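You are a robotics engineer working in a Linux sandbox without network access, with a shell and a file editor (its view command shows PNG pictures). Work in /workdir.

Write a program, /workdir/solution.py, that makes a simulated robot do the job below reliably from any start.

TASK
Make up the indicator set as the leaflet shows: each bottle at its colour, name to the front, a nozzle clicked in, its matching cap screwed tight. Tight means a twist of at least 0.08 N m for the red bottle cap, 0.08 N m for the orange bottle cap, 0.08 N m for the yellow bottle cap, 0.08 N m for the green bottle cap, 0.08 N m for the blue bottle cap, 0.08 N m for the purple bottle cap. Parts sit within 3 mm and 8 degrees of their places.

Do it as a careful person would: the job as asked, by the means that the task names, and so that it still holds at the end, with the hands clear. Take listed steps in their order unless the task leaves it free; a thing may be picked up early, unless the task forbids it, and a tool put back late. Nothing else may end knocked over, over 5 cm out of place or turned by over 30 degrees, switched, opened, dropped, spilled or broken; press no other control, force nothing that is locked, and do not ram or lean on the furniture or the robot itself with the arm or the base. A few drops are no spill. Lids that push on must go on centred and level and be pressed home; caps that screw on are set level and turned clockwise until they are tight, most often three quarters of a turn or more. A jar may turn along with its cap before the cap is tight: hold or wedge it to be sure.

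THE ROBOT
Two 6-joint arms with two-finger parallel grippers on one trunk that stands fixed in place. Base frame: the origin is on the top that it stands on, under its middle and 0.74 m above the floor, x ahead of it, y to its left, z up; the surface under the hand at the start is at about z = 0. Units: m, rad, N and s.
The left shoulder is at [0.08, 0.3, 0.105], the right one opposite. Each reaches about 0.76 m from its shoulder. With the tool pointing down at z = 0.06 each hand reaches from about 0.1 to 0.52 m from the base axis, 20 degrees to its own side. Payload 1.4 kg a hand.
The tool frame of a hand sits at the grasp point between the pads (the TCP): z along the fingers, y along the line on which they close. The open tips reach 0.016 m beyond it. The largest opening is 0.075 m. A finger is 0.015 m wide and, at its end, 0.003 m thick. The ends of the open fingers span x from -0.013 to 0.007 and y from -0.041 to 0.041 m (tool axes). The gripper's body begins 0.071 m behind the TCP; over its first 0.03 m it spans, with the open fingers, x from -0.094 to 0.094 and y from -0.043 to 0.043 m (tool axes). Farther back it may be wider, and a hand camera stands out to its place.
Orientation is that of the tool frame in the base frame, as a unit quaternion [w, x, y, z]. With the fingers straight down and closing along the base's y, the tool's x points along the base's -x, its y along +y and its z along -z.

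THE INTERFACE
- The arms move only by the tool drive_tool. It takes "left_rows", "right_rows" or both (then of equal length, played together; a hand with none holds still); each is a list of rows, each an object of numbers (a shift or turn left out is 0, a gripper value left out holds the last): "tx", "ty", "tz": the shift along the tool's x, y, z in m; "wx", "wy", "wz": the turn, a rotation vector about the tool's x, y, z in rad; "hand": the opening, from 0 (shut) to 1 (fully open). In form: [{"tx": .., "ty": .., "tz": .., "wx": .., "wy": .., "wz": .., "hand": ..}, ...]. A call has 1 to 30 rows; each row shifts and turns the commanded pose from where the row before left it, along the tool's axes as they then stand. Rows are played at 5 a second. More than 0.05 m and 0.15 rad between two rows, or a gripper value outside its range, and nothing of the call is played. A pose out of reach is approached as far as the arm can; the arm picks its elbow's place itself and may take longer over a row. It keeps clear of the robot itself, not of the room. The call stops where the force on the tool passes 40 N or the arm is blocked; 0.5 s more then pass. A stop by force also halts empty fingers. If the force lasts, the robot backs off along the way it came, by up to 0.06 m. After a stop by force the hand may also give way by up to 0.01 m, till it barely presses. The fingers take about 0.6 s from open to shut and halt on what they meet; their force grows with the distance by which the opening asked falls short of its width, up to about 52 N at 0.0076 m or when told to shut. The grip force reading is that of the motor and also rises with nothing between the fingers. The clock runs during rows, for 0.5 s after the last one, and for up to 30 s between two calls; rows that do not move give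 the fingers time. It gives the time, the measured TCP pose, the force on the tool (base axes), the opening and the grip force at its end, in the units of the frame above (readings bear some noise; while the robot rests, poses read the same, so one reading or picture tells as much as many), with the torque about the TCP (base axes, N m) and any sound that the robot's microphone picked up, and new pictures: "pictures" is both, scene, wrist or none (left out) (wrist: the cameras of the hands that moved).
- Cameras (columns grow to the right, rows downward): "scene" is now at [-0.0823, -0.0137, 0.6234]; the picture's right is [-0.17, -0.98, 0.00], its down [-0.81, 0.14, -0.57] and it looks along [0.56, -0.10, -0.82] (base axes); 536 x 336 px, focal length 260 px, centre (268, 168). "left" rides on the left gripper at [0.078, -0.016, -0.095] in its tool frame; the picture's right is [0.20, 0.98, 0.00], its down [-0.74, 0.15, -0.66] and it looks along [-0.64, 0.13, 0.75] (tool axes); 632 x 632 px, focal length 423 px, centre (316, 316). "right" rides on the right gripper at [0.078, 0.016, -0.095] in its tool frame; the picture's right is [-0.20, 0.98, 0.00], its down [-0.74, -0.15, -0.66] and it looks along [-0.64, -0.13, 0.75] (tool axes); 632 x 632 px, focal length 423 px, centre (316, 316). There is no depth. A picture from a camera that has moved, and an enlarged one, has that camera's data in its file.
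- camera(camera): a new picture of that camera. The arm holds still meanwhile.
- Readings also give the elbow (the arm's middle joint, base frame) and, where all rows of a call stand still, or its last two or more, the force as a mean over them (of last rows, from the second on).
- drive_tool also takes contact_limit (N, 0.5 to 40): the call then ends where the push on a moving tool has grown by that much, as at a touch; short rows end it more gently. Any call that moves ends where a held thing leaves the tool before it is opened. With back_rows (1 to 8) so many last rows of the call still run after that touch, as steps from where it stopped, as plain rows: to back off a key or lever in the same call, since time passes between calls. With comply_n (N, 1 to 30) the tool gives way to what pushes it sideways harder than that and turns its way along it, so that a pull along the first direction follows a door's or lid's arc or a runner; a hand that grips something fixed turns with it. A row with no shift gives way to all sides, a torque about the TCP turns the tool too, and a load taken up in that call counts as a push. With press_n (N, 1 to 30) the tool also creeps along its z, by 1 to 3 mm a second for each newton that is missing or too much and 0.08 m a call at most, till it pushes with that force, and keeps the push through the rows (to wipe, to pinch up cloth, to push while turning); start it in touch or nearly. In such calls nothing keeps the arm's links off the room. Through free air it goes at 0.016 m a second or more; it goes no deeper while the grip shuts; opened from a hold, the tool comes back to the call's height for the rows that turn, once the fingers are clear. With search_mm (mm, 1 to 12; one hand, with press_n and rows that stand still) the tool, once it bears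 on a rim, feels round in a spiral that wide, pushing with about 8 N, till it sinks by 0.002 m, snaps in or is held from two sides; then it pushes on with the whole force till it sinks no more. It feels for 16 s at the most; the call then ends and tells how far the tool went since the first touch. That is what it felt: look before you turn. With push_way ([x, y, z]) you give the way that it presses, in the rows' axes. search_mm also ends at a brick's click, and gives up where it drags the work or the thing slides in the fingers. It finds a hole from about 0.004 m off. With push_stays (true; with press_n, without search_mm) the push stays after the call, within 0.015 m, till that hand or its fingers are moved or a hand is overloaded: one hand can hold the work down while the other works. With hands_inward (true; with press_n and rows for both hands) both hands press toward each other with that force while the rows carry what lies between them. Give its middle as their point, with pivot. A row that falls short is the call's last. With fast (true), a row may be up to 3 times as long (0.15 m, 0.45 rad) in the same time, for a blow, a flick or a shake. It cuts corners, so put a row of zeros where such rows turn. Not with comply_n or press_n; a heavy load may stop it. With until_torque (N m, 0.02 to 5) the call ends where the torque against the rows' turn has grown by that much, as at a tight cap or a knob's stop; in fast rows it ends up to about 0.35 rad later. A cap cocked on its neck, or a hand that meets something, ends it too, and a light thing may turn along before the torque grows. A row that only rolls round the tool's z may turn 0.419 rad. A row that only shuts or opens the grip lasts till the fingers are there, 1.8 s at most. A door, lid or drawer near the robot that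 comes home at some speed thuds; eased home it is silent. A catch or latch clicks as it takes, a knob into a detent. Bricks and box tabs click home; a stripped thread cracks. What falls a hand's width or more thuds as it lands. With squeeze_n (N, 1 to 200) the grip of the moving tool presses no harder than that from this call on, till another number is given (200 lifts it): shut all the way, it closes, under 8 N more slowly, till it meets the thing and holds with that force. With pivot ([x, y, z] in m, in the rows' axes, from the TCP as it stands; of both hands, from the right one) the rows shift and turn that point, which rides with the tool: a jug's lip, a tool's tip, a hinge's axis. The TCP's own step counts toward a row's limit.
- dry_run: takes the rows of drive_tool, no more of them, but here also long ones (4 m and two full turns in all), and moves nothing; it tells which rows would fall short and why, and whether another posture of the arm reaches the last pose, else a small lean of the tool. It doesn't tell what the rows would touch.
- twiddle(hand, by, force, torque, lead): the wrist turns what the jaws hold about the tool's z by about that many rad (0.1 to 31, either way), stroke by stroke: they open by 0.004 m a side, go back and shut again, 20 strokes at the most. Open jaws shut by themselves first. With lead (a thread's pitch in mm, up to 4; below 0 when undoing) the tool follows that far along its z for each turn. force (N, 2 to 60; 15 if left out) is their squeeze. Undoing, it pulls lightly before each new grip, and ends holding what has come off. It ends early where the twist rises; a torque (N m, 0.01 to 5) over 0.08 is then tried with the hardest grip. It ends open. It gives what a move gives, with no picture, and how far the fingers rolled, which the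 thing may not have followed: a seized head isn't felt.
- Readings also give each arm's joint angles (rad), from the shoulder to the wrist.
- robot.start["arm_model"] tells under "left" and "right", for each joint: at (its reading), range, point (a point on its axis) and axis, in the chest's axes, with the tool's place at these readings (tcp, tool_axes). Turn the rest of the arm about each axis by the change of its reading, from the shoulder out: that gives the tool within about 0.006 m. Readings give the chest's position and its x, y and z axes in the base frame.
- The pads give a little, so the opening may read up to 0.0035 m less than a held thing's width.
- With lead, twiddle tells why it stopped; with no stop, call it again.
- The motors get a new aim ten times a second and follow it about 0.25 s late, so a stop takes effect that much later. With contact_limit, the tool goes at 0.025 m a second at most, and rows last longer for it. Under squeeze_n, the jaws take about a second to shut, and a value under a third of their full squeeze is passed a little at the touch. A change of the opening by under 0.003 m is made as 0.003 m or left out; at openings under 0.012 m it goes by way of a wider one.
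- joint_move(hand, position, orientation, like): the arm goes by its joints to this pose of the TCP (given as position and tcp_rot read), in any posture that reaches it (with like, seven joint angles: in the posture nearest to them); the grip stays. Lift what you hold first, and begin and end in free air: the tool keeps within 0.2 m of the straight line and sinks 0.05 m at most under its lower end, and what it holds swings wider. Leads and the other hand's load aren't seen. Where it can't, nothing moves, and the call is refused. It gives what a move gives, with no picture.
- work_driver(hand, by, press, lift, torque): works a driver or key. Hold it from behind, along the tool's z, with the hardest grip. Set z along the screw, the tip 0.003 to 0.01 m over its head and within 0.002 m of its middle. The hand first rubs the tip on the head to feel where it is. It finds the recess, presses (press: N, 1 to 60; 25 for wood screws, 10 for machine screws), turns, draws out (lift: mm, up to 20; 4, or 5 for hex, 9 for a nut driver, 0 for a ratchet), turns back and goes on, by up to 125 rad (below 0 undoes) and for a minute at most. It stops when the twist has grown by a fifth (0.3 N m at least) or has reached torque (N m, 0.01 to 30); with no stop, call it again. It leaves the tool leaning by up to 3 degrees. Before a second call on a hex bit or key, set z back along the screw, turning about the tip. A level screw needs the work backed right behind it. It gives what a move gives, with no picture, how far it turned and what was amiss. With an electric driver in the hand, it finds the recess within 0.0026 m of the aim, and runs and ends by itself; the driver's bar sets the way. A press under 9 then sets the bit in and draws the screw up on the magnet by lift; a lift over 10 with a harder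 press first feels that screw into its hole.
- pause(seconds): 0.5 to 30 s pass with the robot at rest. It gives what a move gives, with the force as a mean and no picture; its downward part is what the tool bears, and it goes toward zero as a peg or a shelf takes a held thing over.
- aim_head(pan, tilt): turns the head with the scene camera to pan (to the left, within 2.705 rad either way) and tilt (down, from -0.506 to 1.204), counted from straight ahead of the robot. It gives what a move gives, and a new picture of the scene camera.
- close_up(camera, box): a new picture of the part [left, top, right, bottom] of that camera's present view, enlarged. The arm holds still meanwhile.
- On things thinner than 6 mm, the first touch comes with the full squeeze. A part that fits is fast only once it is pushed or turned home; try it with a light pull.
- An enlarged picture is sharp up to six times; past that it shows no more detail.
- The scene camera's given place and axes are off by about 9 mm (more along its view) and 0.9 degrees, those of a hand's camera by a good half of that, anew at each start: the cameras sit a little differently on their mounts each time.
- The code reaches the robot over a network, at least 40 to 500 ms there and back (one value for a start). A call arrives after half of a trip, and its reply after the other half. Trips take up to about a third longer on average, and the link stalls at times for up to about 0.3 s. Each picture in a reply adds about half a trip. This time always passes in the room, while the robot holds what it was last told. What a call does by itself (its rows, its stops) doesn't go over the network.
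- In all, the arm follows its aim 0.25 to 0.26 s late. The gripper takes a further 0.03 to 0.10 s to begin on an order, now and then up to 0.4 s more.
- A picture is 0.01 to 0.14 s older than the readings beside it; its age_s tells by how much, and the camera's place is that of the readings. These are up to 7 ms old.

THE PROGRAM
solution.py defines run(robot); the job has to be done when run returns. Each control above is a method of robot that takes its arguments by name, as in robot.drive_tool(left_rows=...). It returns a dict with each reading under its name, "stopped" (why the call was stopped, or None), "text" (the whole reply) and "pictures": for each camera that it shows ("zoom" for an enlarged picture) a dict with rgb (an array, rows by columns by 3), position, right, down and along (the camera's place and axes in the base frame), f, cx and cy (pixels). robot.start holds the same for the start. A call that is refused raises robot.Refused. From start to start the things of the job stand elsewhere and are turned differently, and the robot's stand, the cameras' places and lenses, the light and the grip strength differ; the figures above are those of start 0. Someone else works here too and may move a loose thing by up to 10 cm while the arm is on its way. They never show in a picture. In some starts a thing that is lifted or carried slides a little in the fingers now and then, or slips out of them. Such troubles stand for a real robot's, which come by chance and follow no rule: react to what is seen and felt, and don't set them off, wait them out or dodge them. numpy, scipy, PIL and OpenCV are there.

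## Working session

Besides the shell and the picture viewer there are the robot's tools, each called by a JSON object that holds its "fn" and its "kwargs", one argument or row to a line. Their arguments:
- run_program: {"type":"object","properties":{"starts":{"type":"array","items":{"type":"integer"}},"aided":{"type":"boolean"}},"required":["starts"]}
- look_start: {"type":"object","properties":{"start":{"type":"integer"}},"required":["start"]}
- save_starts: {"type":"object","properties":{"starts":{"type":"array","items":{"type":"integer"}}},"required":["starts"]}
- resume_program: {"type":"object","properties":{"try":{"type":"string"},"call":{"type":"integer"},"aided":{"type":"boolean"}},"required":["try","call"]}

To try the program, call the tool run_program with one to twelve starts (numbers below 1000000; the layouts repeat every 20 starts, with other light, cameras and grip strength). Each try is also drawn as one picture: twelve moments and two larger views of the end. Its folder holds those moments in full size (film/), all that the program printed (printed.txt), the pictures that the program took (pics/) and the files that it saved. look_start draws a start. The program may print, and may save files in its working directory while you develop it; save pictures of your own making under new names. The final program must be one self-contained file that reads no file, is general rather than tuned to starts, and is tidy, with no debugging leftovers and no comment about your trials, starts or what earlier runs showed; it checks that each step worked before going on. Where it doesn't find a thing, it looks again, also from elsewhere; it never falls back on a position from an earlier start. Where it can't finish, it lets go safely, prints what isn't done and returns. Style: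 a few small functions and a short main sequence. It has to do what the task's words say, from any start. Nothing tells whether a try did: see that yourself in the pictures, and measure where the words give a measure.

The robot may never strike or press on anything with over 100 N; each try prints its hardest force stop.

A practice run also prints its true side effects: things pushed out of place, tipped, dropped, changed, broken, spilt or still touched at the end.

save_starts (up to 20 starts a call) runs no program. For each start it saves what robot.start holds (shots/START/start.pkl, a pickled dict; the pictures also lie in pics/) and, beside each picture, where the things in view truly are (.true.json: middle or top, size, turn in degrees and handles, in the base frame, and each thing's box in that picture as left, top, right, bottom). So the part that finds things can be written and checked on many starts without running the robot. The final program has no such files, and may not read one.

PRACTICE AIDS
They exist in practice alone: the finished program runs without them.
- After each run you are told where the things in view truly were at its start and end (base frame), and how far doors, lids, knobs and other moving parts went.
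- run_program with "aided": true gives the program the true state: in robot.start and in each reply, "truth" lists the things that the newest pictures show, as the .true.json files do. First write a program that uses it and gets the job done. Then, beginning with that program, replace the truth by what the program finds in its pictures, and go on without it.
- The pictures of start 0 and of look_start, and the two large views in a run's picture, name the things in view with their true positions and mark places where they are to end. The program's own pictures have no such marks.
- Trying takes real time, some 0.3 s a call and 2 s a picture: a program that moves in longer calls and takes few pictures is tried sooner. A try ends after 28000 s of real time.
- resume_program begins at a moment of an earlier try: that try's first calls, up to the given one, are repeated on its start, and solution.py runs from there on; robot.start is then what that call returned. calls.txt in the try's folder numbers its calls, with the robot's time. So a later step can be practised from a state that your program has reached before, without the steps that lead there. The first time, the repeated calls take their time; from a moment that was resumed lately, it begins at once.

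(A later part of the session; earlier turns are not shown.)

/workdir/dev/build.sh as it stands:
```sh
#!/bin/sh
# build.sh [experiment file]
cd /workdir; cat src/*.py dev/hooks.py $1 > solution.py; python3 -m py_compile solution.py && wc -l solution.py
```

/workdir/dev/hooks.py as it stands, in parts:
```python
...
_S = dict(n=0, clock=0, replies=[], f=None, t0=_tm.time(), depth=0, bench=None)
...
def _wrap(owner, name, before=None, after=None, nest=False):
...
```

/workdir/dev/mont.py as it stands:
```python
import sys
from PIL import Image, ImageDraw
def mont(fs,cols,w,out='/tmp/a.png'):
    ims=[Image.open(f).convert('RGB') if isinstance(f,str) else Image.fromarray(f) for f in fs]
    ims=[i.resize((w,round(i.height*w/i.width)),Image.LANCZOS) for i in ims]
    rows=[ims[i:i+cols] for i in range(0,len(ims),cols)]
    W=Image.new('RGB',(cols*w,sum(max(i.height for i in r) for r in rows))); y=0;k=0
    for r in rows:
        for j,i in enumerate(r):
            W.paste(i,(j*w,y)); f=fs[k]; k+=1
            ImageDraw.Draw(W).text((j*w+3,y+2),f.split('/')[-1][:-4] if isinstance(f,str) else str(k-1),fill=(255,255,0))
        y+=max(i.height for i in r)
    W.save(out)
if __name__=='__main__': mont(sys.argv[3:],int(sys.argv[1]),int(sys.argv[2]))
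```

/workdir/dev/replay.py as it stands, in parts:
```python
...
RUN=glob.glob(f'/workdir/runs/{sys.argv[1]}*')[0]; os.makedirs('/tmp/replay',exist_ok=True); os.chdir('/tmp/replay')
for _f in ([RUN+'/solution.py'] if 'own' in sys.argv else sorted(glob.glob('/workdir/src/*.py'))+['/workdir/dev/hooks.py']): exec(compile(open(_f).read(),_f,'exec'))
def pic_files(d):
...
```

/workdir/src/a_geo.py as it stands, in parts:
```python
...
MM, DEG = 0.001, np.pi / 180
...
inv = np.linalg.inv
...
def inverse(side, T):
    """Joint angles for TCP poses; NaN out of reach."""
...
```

View /tmp/a.png

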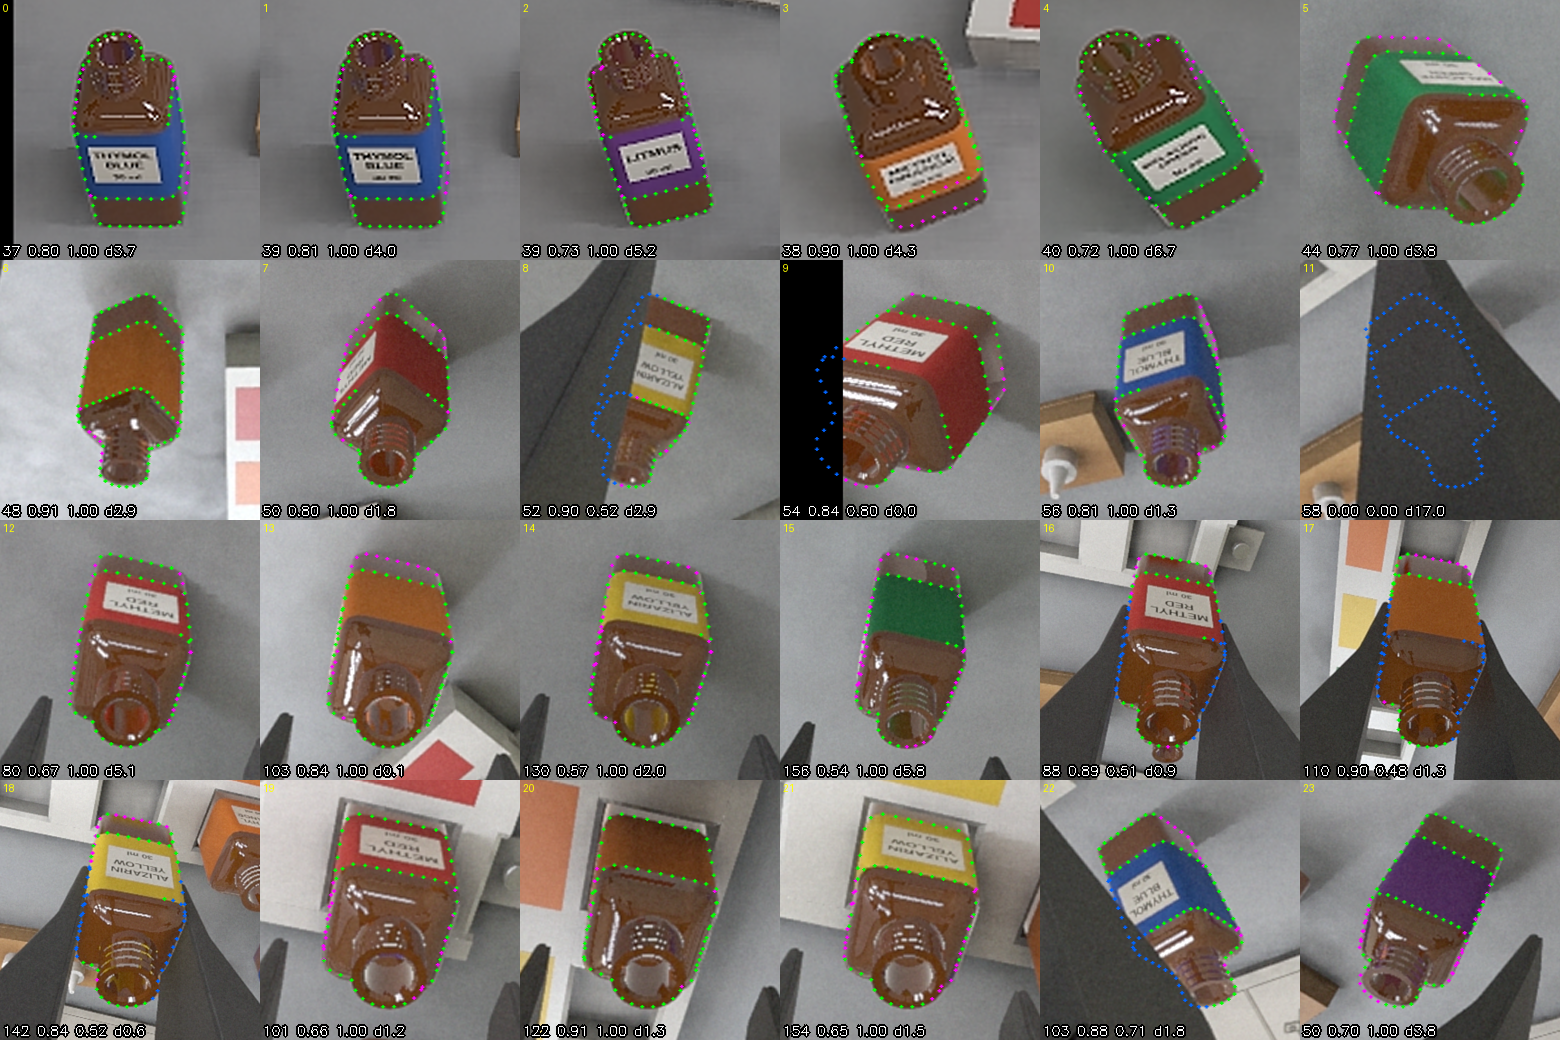

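```bash
cd /workdir; cat > /tmp/h.py <<'E'
_wrap(Arm, 'drive', lambda s, poses, *a, **k: (s.q, inverse(s.side, poses[-1]), len(poses)), lambda r, b, s, *a, **k: print(_S['n'], b[2], 'want', ((b[1]-b[0])/DEG).round(2), 'got', ((s.q-b[0])/DEG).round(2)) if _S['n'] in [*range(89,99),*range(111,119),*range(131,138),*range(143,151)] else None)
E
sed "s#\['/workdir/dev/hooks.py'\]#['/workdir/dev/hooks.py','/tmp/h.py']#" dev/replay.py > /tmp/r.py; python3 /tmp/r.py 007 | grep want
```

```text
89 1 want [-0.1   0.55 -0.5   0.37  0.85 -0.41] got [-0.34  0.14 -0.3   0.44  0.45 -1.26]
90 3 want [ 0.24  1.49  7.2  -8.53  0.4   0.85] got [ 0.05  1.29  6.69 -8.14  0.44  0.4 ]
91 1 want [ 0.24  0.26  0.68 -0.62 -0.04  0.45] got [ 0.09  0.47  0.56 -0.71 -0.07  0.43]
92 1 want [ 0.24 -0.21  0.12  0.11  0.02  0.01] got [ 0.01  0.08  0.16  0.17 -0.    0.12]
93 1 want [ 0.23 -0.29 -0.04 -0.04  0.02 -0.11] got [ 0.33 -0.02  0.05  0.01  0.16 -0.01]
94 1 want [ 0.03 -0.26 -0.08 -0.05 -0.13 -0.09] got [-0.01 -0.13  0.06 -0.12 -0.12 -0.13]
95 1 want [ 0.03 -0.14 -0.14  0.06 -0.01  0.03] got [ 0.22 -0.01 -0.33  0.02  0.06  0.23]
96 1 want [-0.18 -0.12  0.19  0.02 -0.07 -0.19] got [-0.15 -0.28  0.06 -0.03 -0.03 -0.03]
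97 1 want [-0.18  0.16  0.13  0.05 -0.04 -0.16] got [-0.09 -0.31  0.39 -0.08  0.   -0.09]
98 6 want [-0.18  1.87  3.95 -5.48 -0.04 -0.08] got [-0.17  1.11  3.15 -4.32  0.1  -0.28]
111 3 want [ 0.18  0.83  7.79 -8.76 -0.19  0.16] got [ 0.02  0.59  7.53 -8.56 -0.17  0.35]
112 1 want [ 0.18  0.26  0.46 -0.41 -0.02 -0.19] got [ 0.02  0.27  0.45 -0.38  0.04  0.01]
113 1 want [ 0.18 -0.01  0.01 -0.04 -0.06 -0.21] got [ 0.29  0.05 -0.03 -0.03  0.11 -0.04]
114 1 want [ 0.08 -0.06  0.04 -0.01 -0.17 -0.17] got [ 0.06  0.06  0.02  0.08 -0.44 -0.27]
115 1 want [ 0.02 -0.12  0.02 -0.09  0.27  0.1 ] got [ 0.17 -0.03  0.09 -0.22  0.33  0.34]
116 1 want [-0.15 -0.09 -0.07  0.13 -0.06 -0.24] got [-0.07  0.09 -0.09  0.13 -0.1  -0.08]
117 1 want [-0.15 -0.18  0.02  0.    0.04 -0.16] got [-0.16 -0.06  0.04  0.03  0.   -0.16]
118 1 want [-0.15 -0.12 -0.01 -0.03  0.04 -0.01] got [-0.08 -0.1   0.05 -0.28 -0.04 -0.4 ]
131 1 want [-0.09  1.   -0.78 -0.18 -0.48 -0.73] got [-0.06  1.   -0.31 -0.08 -0.36 -0.32]
132 4 want [ -0.09   2.31  10.39 -13.22  -0.12  -0.42] got [  0.03   2.88   9.24 -12.85  -0.32  -0.52]
133 1 want [-0.09 -0.51  1.3  -0.6   0.2   0.11] got [ 0.05 -0.11  1.55 -0.79  0.11 -0.08]
134 1 want [-0.11 -0.4  -0.25  0.2   0.08  0.18] got [-0.18 -0.62  0.12 -0.01 -0.05  0.05]
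135 1 want [-0.11  0.22 -0.37  0.19  0.13  0.13] got [-0.04 -0.09 -0.14 -0.02 -0.02  0.08]
136 1 want [-0.11  0.31 -0.23  0.22  0.16  0.05] got [-0.03  0.2  -0.32  0.13  0.36  0.2 ]
137 1 want [-0.11  0.11  0.09  0.09 -0.21 -0.15] got [-0.14  0.05  0.19 -0.07 -0.19 -0.14]
143 3 want [ 0.18 -0.15  9.67 -9.81  0.43  0.22] got [  0.08  -0.05   9.55 -10.16   0.12   0.1 ]
144 1 want [ 0.17 -0.05  0.26  0.21  0.31  0.11] got [ 0.25  0.21 -0.06  0.31  0.36  0.12]
145 1 want [ 0.12 -0.26  0.32 -0.14 -0.04 -0.02] got [-0.   -0.1   0.12 -0.1  -0.09  0.11]
146 1 want [ 0.12 -0.16  0.2  -0.03  0.04 -0.13] got [ 0.22  0.03 -0.    0.13  0.01  0.22]
147 1 want [-0.1  -0.19  0.2  -0.17  0.03 -0.35] got [-0.1  -0.19  0.66 -0.38  0.08 -0.56]
148 1 want [-0.1   0.01 -0.47  0.21 -0.05  0.21] got [-0.08 -0.03 -0.35  0.46 -0.08  0.04]
149 1 want [-0.1   0.03 -0.12 -0.26  0.02  0.17] got [-0.09  0.13 -0.35  0.05 -0.01  0.15]
150 1 want [-0.1  -0.1   0.23 -0.3   0.03  0.03] got [-0.08 -0.13  0.18 -0.2  -0.01 -0.07]
```

```bash
cd /workdir; cat > /tmp/h.py <<'E'
_A={}; _R=[]
def _b(s, poses, *a, **k):
    _A.setdefault(s.side,s.reading); before=inverse(s.side,_A[s.side]); _A[s.side]=_A[s.side]@inv(s.reading)@poses[-1]; return s.q,before
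def _a(r,b,s,poses,*a,**k):
    c=inverse(s.side,_A[s.side]); _R.append((_S['n'],s.side,len(poses),b[1],c,b[0],s.q,_A[s.side],s.reading)); pickle.dump(_R,open('/tmp/lag.pkl','wb'))
_wrap(Arm, 'drive', _b,_a)
E
python3 /tmp/r.py 007 >/dev/null; cat > /tmp/t.py <<'E'
import sys; sys.path.insert(0,'/workdir/dev')
from lib import *
import matplotlib; matplotlib.use('Agg'); import matplotlib.pyplot as plt
R=[r for r in pickle.load(open('/tmp/lag.pkl','rb')) if r[1]=='left']
fig,ax=plt.subplots(6,1,figsize=(15,10),sharex=True)
for j in range(6):
    lag=[(r[4]-r[6])[j]/DEG for r in R]; d=np.array([(r[4]-r[3])[j]/DEG for r in R])
    ax[j].plot(lag,'k-',lw=.5); ax[j].scatter(range(len(R)),lag,c=np.where(d>1,'r',np.where(d<-1,'b',np.where(abs(d)<1e-3,'g','gray'))),s=16); ax[j].grid()
plt.tight_layout(); plt.savefig('/tmp/a.png',dpi=90)
E
python3 /tmp/t.py
```

```text
Traceback (most recent call last):
  File "/tmp/t.py", line 3, in <module>
    import matplotlib; matplotlib.use('Agg'); import matplotlib.pyplot as plt
    ^^^^^^^^^^^^^^^^^
ModuleNotFoundError: No module named 'matplotlib'
```

```bash
cd /workdir; cat > /tmp/t.py <<'E'
import sys; sys.path.insert(0,'/workdir/dev')
from lib import *
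R=[r for r in pickle.load(open('/tmp/lag.pkl','rb')) if r[1]=='left']
lag=np.array([r[4]-r[6] for r in R])/DEG; d=np.array([r[4]-r[3] for r in R])/DEG; mv=np.array([r[6]-r[5] for r in R])/DEG
for j in range(6):
    print(j,'after +:',lag[d[:,j]>1,j].mean().round(2),lag[d[:,j]>1,j].std().round(2),'after -:',lag[d[:,j]<-1,j].mean().round(2),lag[d[:,j]<-1,j].std().round(2),'rest',lag[abs(d[:,j])<1e-3,j].mean().round(2),lag[abs(d[:,j])<1e-3,j].std().round(2),'move in rest',mv[abs(d[:,j])<1e-3,j].std().round(2))
for r,l,m,x in zip(R,lag,mv,d):
    if 85<=r[0]<=104 or 140<r[0]<152: print(r[0],r[2],'lag',l.round(2),'dcmd',x.round(2),'moved',m.round(2))
E
python3 /tmp/t.py
```

```text
0 after +: 0.26 0.21 after -: -0.12 0.14 rest 0.03 0.2 move in rest 0.08
1 after +: 0.43 0.28 after -: -0.23 0.22 rest 0.15 0.4 move in rest 0.11
2 after +: 0.18 0.3 after -: -0.46 0.38 rest -0.07 0.39 move in rest 0.18
3 after +: 0.18 0.27 after -: -0.2 0.35 rest -0.09 0.35 move in rest 0.1
4 after +: 0.24 0.16 after -: -0.11 0.14 rest 0.03 0.17 move in rest 0.06
5 after +: 0.5 0.3 after -: -0.17 0.26 rest 0.1 0.36 move in rest 0.11
85 5 lag [ 0.12  0.71 -1.12  0.82  0.03  0.2 ] dcmd [  0.08   0.61 -14.67  14.05   0.1    0.  ] moved [ -0.07   0.32 -14.1   13.54   0.1   -0.06]
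86 4 lag [-0.1  -0.15 -0.41  0.34 -0.12 -0.04] dcmd [-17.42 -20.74   9.28  -0.1   -1.99  -2.03] moved [-17.21 -19.88   8.57   0.38  -1.85  -1.78]
87 5 lag [-0.37 -0.18 -0.09  0.06  0.09 -0.72] dcmd [-20.72  -9.74  32.51 -11.25   1.8  -19.31] moved [-20.45  -9.71  32.18 -10.98   1.59 -18.63]
88 1 lag [-0.32 -0.1  -0.43  0.33  0.09 -0.79] dcmd [-0. -0.  0. -0.  0. -0.] moved [-0.05 -0.08  0.34 -0.26 -0.    0.07]
89 1 lag [-0.08  0.3  -0.63  0.25  0.49  0.07] dcmd [-0.1   0.54 -0.49  0.36  0.85 -0.41] moved [-0.34  0.14 -0.3   0.44  0.45 -1.26]
90 3 lag [ 0.05  0.47 -0.08 -0.13  0.45  0.46] dcmd [ 0.18  1.46  7.23 -8.52  0.4   0.79] moved [ 0.05  1.29  6.69 -8.14  0.44  0.4 ]
91 1 lag [ 0.18  0.27  0.04 -0.04  0.47  0.47] dcmd [ 0.23  0.27  0.68 -0.62 -0.05  0.44] moved [ 0.09  0.47  0.56 -0.71 -0.07  0.43]
92 1 lag [ 0.41 -0.02  0.   -0.1   0.49  0.36] dcmd [ 0.24 -0.2   0.12  0.11  0.02  0.01] moved [ 0.01  0.08  0.16  0.17 -0.    0.12]
93 1 lag [ 0.32 -0.27 -0.08 -0.16  0.36  0.27] dcmd [ 0.24 -0.28 -0.04 -0.04  0.03 -0.11] moved [ 0.33 -0.02  0.05  0.01  0.16 -0.01]
94 1 lag [ 0.36 -0.41 -0.22 -0.08  0.35  0.3 ] dcmd [ 0.03 -0.26 -0.08 -0.05 -0.13 -0.09] moved [-0.01 -0.13  0.06 -0.12 -0.12 -0.13]
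95 1 lag [ 0.17 -0.53 -0.03 -0.04  0.29  0.11] dcmd [ 0.03 -0.14 -0.14  0.06 -0.01  0.03] moved [ 0.22 -0.01 -0.33  0.02  0.06  0.23]
96 1 lag [ 0.14 -0.37  0.1   0.01  0.24 -0.06] dcmd [-0.18 -0.12  0.19  0.02 -0.07 -0.19] moved [-0.15 -0.28  0.06 -0.03 -0.03 -0.03]
97 1 lag [ 0.04  0.1  -0.16  0.14  0.2  -0.14] dcmd [-0.18  0.16  0.13  0.05 -0.04 -0.16] moved [-0.09 -0.31  0.39 -0.08  0.   -0.09]
98 6 lag [ 0.02  0.84  0.66 -1.02  0.07  0.05] dcmd [-0.2   1.85  3.96 -5.47 -0.04 -0.09] moved [-0.17  1.11  3.15 -4.32  0.1  -0.28]
99 1 lag [-0.07  0.83  0.72 -1.16  0.   -0.03] dcmd [ 0. -0.  0. -0.  0.  0.] moved [ 0.09  0.01 -0.06  0.15  0.06  0.09]
100 4 lag [ 0.01 -0.33 -0.26  0.06  0.1  -0.06] dcmd [  0.    -2.38 -11.1   13.46  -0.     0.  ] moved [ -0.08  -1.21 -10.13  12.23  -0.1    0.03]
101 1 lag [-0.05 -0.32 -0.26  0.13  0.   -0.11] dcmd [-0.  0.  0.  0. -0.  0.] moved [ 0.06 -0.01  0.01 -0.06  0.09  0.06]
102 8 lag [-0.2  -0.38  0.47 -0.1  -0.19  0.51] dcmd [-14.5  -19.44  18.75  -0.21  -0.94  48.1 ] moved [-14.35 -19.38  18.02   0.02  -0.74  47.48]
103 1 lag [-0.2  -0.35  0.44 -0.11 -0.19  0.51] dcmd [-0. -0.  0.  0. -0. -0.] moved [-0.   -0.03  0.03  0.01 -0.   -0.  ]
104 4 lag [ 0.25  0.04  0.51 -0.51  0.02  0.75] dcmd [ -0.11   2.59  12.13 -14.35  -0.05   0.86] moved [ -0.55   2.2   12.06 -13.95  -0.26   0.62]
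141 9 lag [ 0.02  0.41 -0.48  0.01  0.19  0.32] dcmd [-42.48  28.    -0.28  -3.53  -3.1  -35.92] moved [-42.77  27.26  -0.03  -3.84  -3.13 -36.51]
142 1 lag [ 0.06  0.35 -0.53  0.04  0.11  0.24] dcmd [ 0. -0.  0.  0.  0.  0.] moved [-0.03  0.06  0.05 -0.03  0.09  0.08]
143 3 lag [ 0.15  0.24 -0.4   0.4   0.42  0.35] dcmd [ 0.17 -0.16  9.68 -9.81  0.43  0.21] moved [  0.08  -0.05   9.55 -10.16   0.12   0.1 ]
144 1 lag [ 0.07 -0.02 -0.07  0.3   0.37  0.34] dcmd [ 0.17 -0.05  0.26  0.21  0.31  0.11] moved [ 0.25  0.21 -0.06  0.31  0.36  0.12]
145 1 lag [ 0.19 -0.18  0.12  0.26  0.41  0.21] dcmd [ 0.12 -0.26  0.32 -0.14 -0.04 -0.02] moved [-0.   -0.1   0.12 -0.1  -0.09  0.11]
146 1 lag [ 0.08 -0.36  0.32  0.11  0.44 -0.14] dcmd [ 0.12 -0.16  0.2  -0.03  0.04 -0.13] moved [ 0.22  0.03 -0.    0.13  0.01  0.22]
147 1 lag [ 0.08 -0.36 -0.15  0.33  0.39  0.07] dcmd [-0.1  -0.19  0.2  -0.16  0.03 -0.35] moved [-0.1  -0.19  0.66 -0.38  0.08 -0.56]
148 1 lag [ 0.06 -0.32 -0.27  0.08  0.41  0.24] dcmd [-0.1   0.01 -0.47  0.21 -0.05  0.21] moved [-0.08 -0.03 -0.35  0.46 -0.08  0.04]
149 1 lag [ 0.04 -0.42 -0.04 -0.23  0.44  0.26] dcmd [-0.1   0.03 -0.12 -0.26  0.02  0.17] moved [-0.09  0.13 -0.35  0.05 -0.01  0.15]
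150 1 lag [ 0.02 -0.39  0.01 -0.33  0.49  0.36] dcmd [-0.1  -0.1   0.23 -0.3   0.03  0.02] moved [-0.08 -0.13  0.18 -0.2  -0.01 -0.07]
151 6 lag [ 0.01  0.18  0.5  -1.03  0.23  0.38] dcmd [-0.08  1.02  4.38 -5.39  0.04  0.07] moved [-0.06  0.46  3.89 -4.69  0.3   0.05]
```

```bash
cd /workdir && wc -l src/*.py dev/*.py dev/build.sh && cat src/a_geo.py src/b_shapes.py
```

```text
   126 src/a_geo.py
    75 src/b_shapes.py
   252 src/c_vision.py
    60 src/d_room.py
   223 src/e_arm.py
   226 src/f_bench.py
   127 src/g_look.py
   198 src/h_carry.py
    14 src/i_steps.py
     7 src/z_main.py
    20 dev/ba0.py
    42 dev/cal0.py
    18 dev/cal1.py
    19 dev/cal2.py
    23 dev/col0.py
    24 dev/dims0.py
    20 dev/dims1.py
    41 dev/dims2.py
    25 dev/exp1.py
    19 dev/exp2.py
    25 dev/exp3.py
    76 dev/fake.py
    22 dev/fing0.py
    71 dev/fing1.py
    85 dev/hooks.py
    35 dev/kin.py
    49 dev/lib.py
    14 dev/mont.py
    35 dev/mot.py
    60 dev/rackfit0.py
    27 dev/replay.py
    21 dev/scene0.py
    28 dev/scene1.py
    15 dev/scene2.py
    16 dev/vis0.py
     3 dev/build.sh
  2141 total
"""Make up the indicator set: bottles into the rack, nozzles into the bottles, caps screwed on.

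Poses are 4x4 matrices in the base frame. A part's frame has its origin under its middle and z along
its axis; a bottle's name faces its -x. The parts' outlines are fitted to the camera pictures, the arms
are calibrated on the rack, and every grip and every fitting is checked before the next step.
"""
import copy
import itertools
from dataclasses import dataclass, field

import cv2
import numpy as np
from scipy.optimize import least_squares
from scipy.spatial.transform import Rotation

# ---------------------------------------------------------------- geometry

X, Y, Z = np.eye(3)
MM, DEG = 0.001, np.pi / 180


def shift(x=0.0, y=0.0, z=0.0):
    """Translation(s); the arguments may be arrays."""
    x, y, z = np.broadcast_arrays(x, y, z)
    T = np.tile(np.eye(4), x.shape + (1, 1))
    T[..., :3, 3] = np.stack([x, y, z], -1)
    return T


def turn(axis, angle):
    """Rotation(s) about the coordinate axis 0, 1 or 2."""
    T = np.tile(np.eye(4), np.shape(angle) + (1, 1))
    i, j = (axis + 1) % 3, (axis + 2) % 3
    T[..., i, i] = T[..., j, j] = np.cos(angle)
    T[..., j, i], T[..., i, j] = np.sin(angle), -np.sin(angle)
    return T


def twist(d):
    """The pose of a shift d[:3] with a rotation vector d[3:]."""
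    T = shift(*d[:3])
    T[:3, :3] = cv2.Rodrigues(np.array(d[3:6], float))[0]
    return T


def untwist(T):
    return np.concatenate([T[..., :3, 3], Rotation.from_matrix(T[..., :3, :3]).as_rotvec()], -1)


def apply(T, points):
    return points @ np.swapaxes(T[..., :3, :3], -1, -2) + T[..., None, :3, 3]


def unit(v):
    return v / (np.linalg.norm(v, axis=-1, keepdims=True) + 1e-12)


def ramp(value, low, high):
    return np.clip((value - low) / (high - low), 0, 1)


def at(T):
    return T[..., :3, 3]


def apart(A, B):
    return np.linalg.norm(at(A) - at(B), axis=-1)


def lean(T):
    return np.arccos(np.clip(T[..., 2, 2], -1, 1))


def heading(v):
    return np.arctan2(v[..., 1], v[..., 0])


inv = np.linalg.inv
DOWN = turn(1, np.pi)

# ---------------------------------------------------------------- arm kinematics

SIDE = {"left": 1, "right": -1}
UPPER_ARM, FOREARM, FOREARM_BEND, WRIST = 0.264, 0.2522, 0.2404, 0.074
SHOULDER, HAND = shift(0.02, 0, 0.105), shift(0.044, 0, 0.1663)
JOINT_LOW = np.array([-1.9, -1.2, 0.3, -1.535, -1.3, -2.059])
JOINT_HIGH = np.array([1.9, 1.9, 3.0, 1.535, 1.3, 2.059])


def arm_base(side):
    return shift(0.06, 0.3 * SIDE[side])


def arm_frames(side, q):
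    """Frames of shoulder, elbow, wrist, hand and TCP for joint angles q (..., 6)."""
    shoulder = arm_base(side) @ turn(2, q[..., 0]) @ SHOULDER @ turn(1, q[..., 1])
    elbow = shoulder @ shift(z=UPPER_ARM) @ turn(1, q[..., 2] - FOREARM_BEND)
    wrist = elbow @ shift(z=FOREARM) @ turn(1, q[..., 3] + FOREARM_BEND)
    hand = wrist @ shift(z=WRIST) @ turn(0, q[..., 4]) @ turn(2, q[..., 5])
    return shoulder, elbow, wrist, hand, hand @ HAND


def forward(side, q):
    return arm_frames(side, q)[-1]


def inverse(side, T):
    """Joint angles for TCP poses; NaN out of reach."""
    hand = inv(arm_base(side)) @ T @ inv(HAND)
    yaw = heading(at(hand))
    hand = inv(SHOULDER) @ turn(2, -yaw) @ hand
    pitch = np.arctan2(hand[..., 0, 2], hand[..., 2, 2]) % (2 * np.pi)
    swing = -np.arcsin(np.clip(hand[..., 1, 2], -1, 1))
    roll = heading((turn(0, -swing) @ turn(1, -pitch) @ hand)[..., :3, 0])
    r, z = hand[..., 0, 3] - WRIST * np.sin(pitch), hand[..., 2, 3] - WRIST * np.cos(pitch)
    cosine = (r * r + z * z - UPPER_ARM ** 2 - FOREARM ** 2) / (2 * UPPER_ARM * FOREARM)
    bend = np.arccos(np.where(abs(cosine) < 1, cosine, np.nan))
    upper = np.arctan2(r, z) - np.arctan2(FOREARM * np.sin(bend), UPPER_ARM + FOREARM * cosine)
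    elbow = bend + FOREARM_BEND
    return np.stack([yaw, upper, elbow, pitch - upper - elbow, swing, roll], -1)


def joint_room(q):
    """The angle left to the nearest joint limit."""
    return np.nan_to_num(np.minimum(q - JOINT_LOW, JOINT_HIGH - q).min(-1), nan=-1)


# ---------------------------------------------------------------- the things' shapes

COLOURS = ["red", "orange", "yellow", "green", "blue", "purple"]
HUES = {"red": (1, 9), "orange": (21, 8), "yellow": (46, 10), "green": (142, 28), "blue": (221, 16),
        "purple": (277, 22), "amber": (20, 12), "wood": (30, 8)}  # hue and its spread, degrees
RACK_TOP, SOCKET_FLOOR, SOCKET_PITCH = 0.022, 0.004, 0.058
BLOCK_TOP, HOLE_PITCH = 0.016, 0.045
BOTTLE_TOP, STEM, COLLAR = 0.076, 0.008, 0.008
WIDTH = {"bottle": 0.032, "nozzle": 0.015, "cap": 0.025}
HEIGHT = {"bottle": BOTTLE_TOP, "nozzle": 0.031, "cap": 0.040}
LEAFLET_LEAN = turn(1, 26 * DEG)


@dataclass
class Piece:
    """A convex piece of a thing, told from its surroundings by one feature of the picture."""
    corners: np.ndarray
    feature: str
    normal: np.ndarray = None  # a flat piece shows only from this side
    weight: float = 1.0


def rings(*profile):
    a = np.linspace(0, 2 * np.pi, 40, endpoint=False)
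    return np.vstack([np.c_[r * np.cos(a), r * np.sin(a), 0 * a + z] for r, z in profile]) * MM


def squares(*profile):
    """Squares with rounded corners, from (half width, corner radius, height) in mm."""
    a = np.repeat(np.arange(4), 5) * np.pi / 2
    b = a + np.tile(np.linspace(0, np.pi / 2, 5), 4)
    corner = np.sqrt(2) * np.c_[np.cos(a + np.pi / 4), np.sin(a + np.pi / 4)]
    return np.vstack([np.c_[corner * (h - r) + r * np.c_[np.cos(b), np.sin(b)], 0 * a + z]
                      for h, r, z in profile]) * MM


def box(xs, ys, zs):
    return np.array(list(itertools.product(xs, ys, zs))) * MM


LABEL = box([-16], [-11.5, 11.5], [26, 45])


def shape(kind, colour=None):
    if kind == "bottle":
        return [Piece(squares((15.5, 5, 0), (15.5, 5, 17.3)), "amber", weight=0.3),
                Piece(squares((16, 5, 17.3), (16, 5, 52)), colour + " sleeve"),
                Piece(squares((15.8, 5, 52), (15.6, 5, 54.7), (8, 8, 63)), "amber", weight=0.3),
                Piece(rings((8.8, 63), (8.8, 76)), "amber")]
    if kind == "cap":
        return [Piece(rings((12.6, 0), (12.6, 21.7), (7.1, 40)), colour)]
    if kind == "nozzle":
        return [Piece(rings((5.4, 0), (5.6, 8)), "light"), Piece(rings((7.5, 8), (7.5, 16)), "light"),
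                Piece(rings((4.3, 16), (1.6, 30.5)), "light")]
    if kind == "block":
        return [Piece(box([-20, 20], [-135, 135], [0, 16]), "wood")]
    if kind == "leaflet":
        return [Piece(box([0], [-210, 210], [0, 297]), "paper", -X)]
    top = [RACK_TOP / MM]
    tags = [Piece(box([-44, -24], (2.5 - i) * SOCKET_PITCH / MM + np.array([-20, 20]), top), c, Z)
            for i, c in enumerate(COLOURS)]
    return tags + [Piece(box([-48, 26], [-178, 178], top), "light", Z, 0.5)]


FINGER_EDGE = np.array([[-39.8, 0, -30], [-17.2, 0, 2.8], [-5.4, 0, 16], [5.2, 0, 16], [6.2, 2.4, 15.9],
                        [7.4, 6.6, -12.8], [8.5, 16.7, -40]]) * MM


def finger_pieces(opening):
    """Both fingers in the tool frame, each as its tip and its root."""
    tip = np.vstack([FINGER_EDGE[1:6], np.array([[-27.9, 0, -12.8], [7.4, 0, -12.8]]) * MM])
    root = np.vstack([tip[-3:], np.array([[-63.9, 0, -65], [9.5, 26, -65], [9.5, 0, -65]]) * MM])
    return [Piece((part + Y * opening / 2) * [1, s, 1], "dark") for s in (1, -1) for part in (tip, root)]
```

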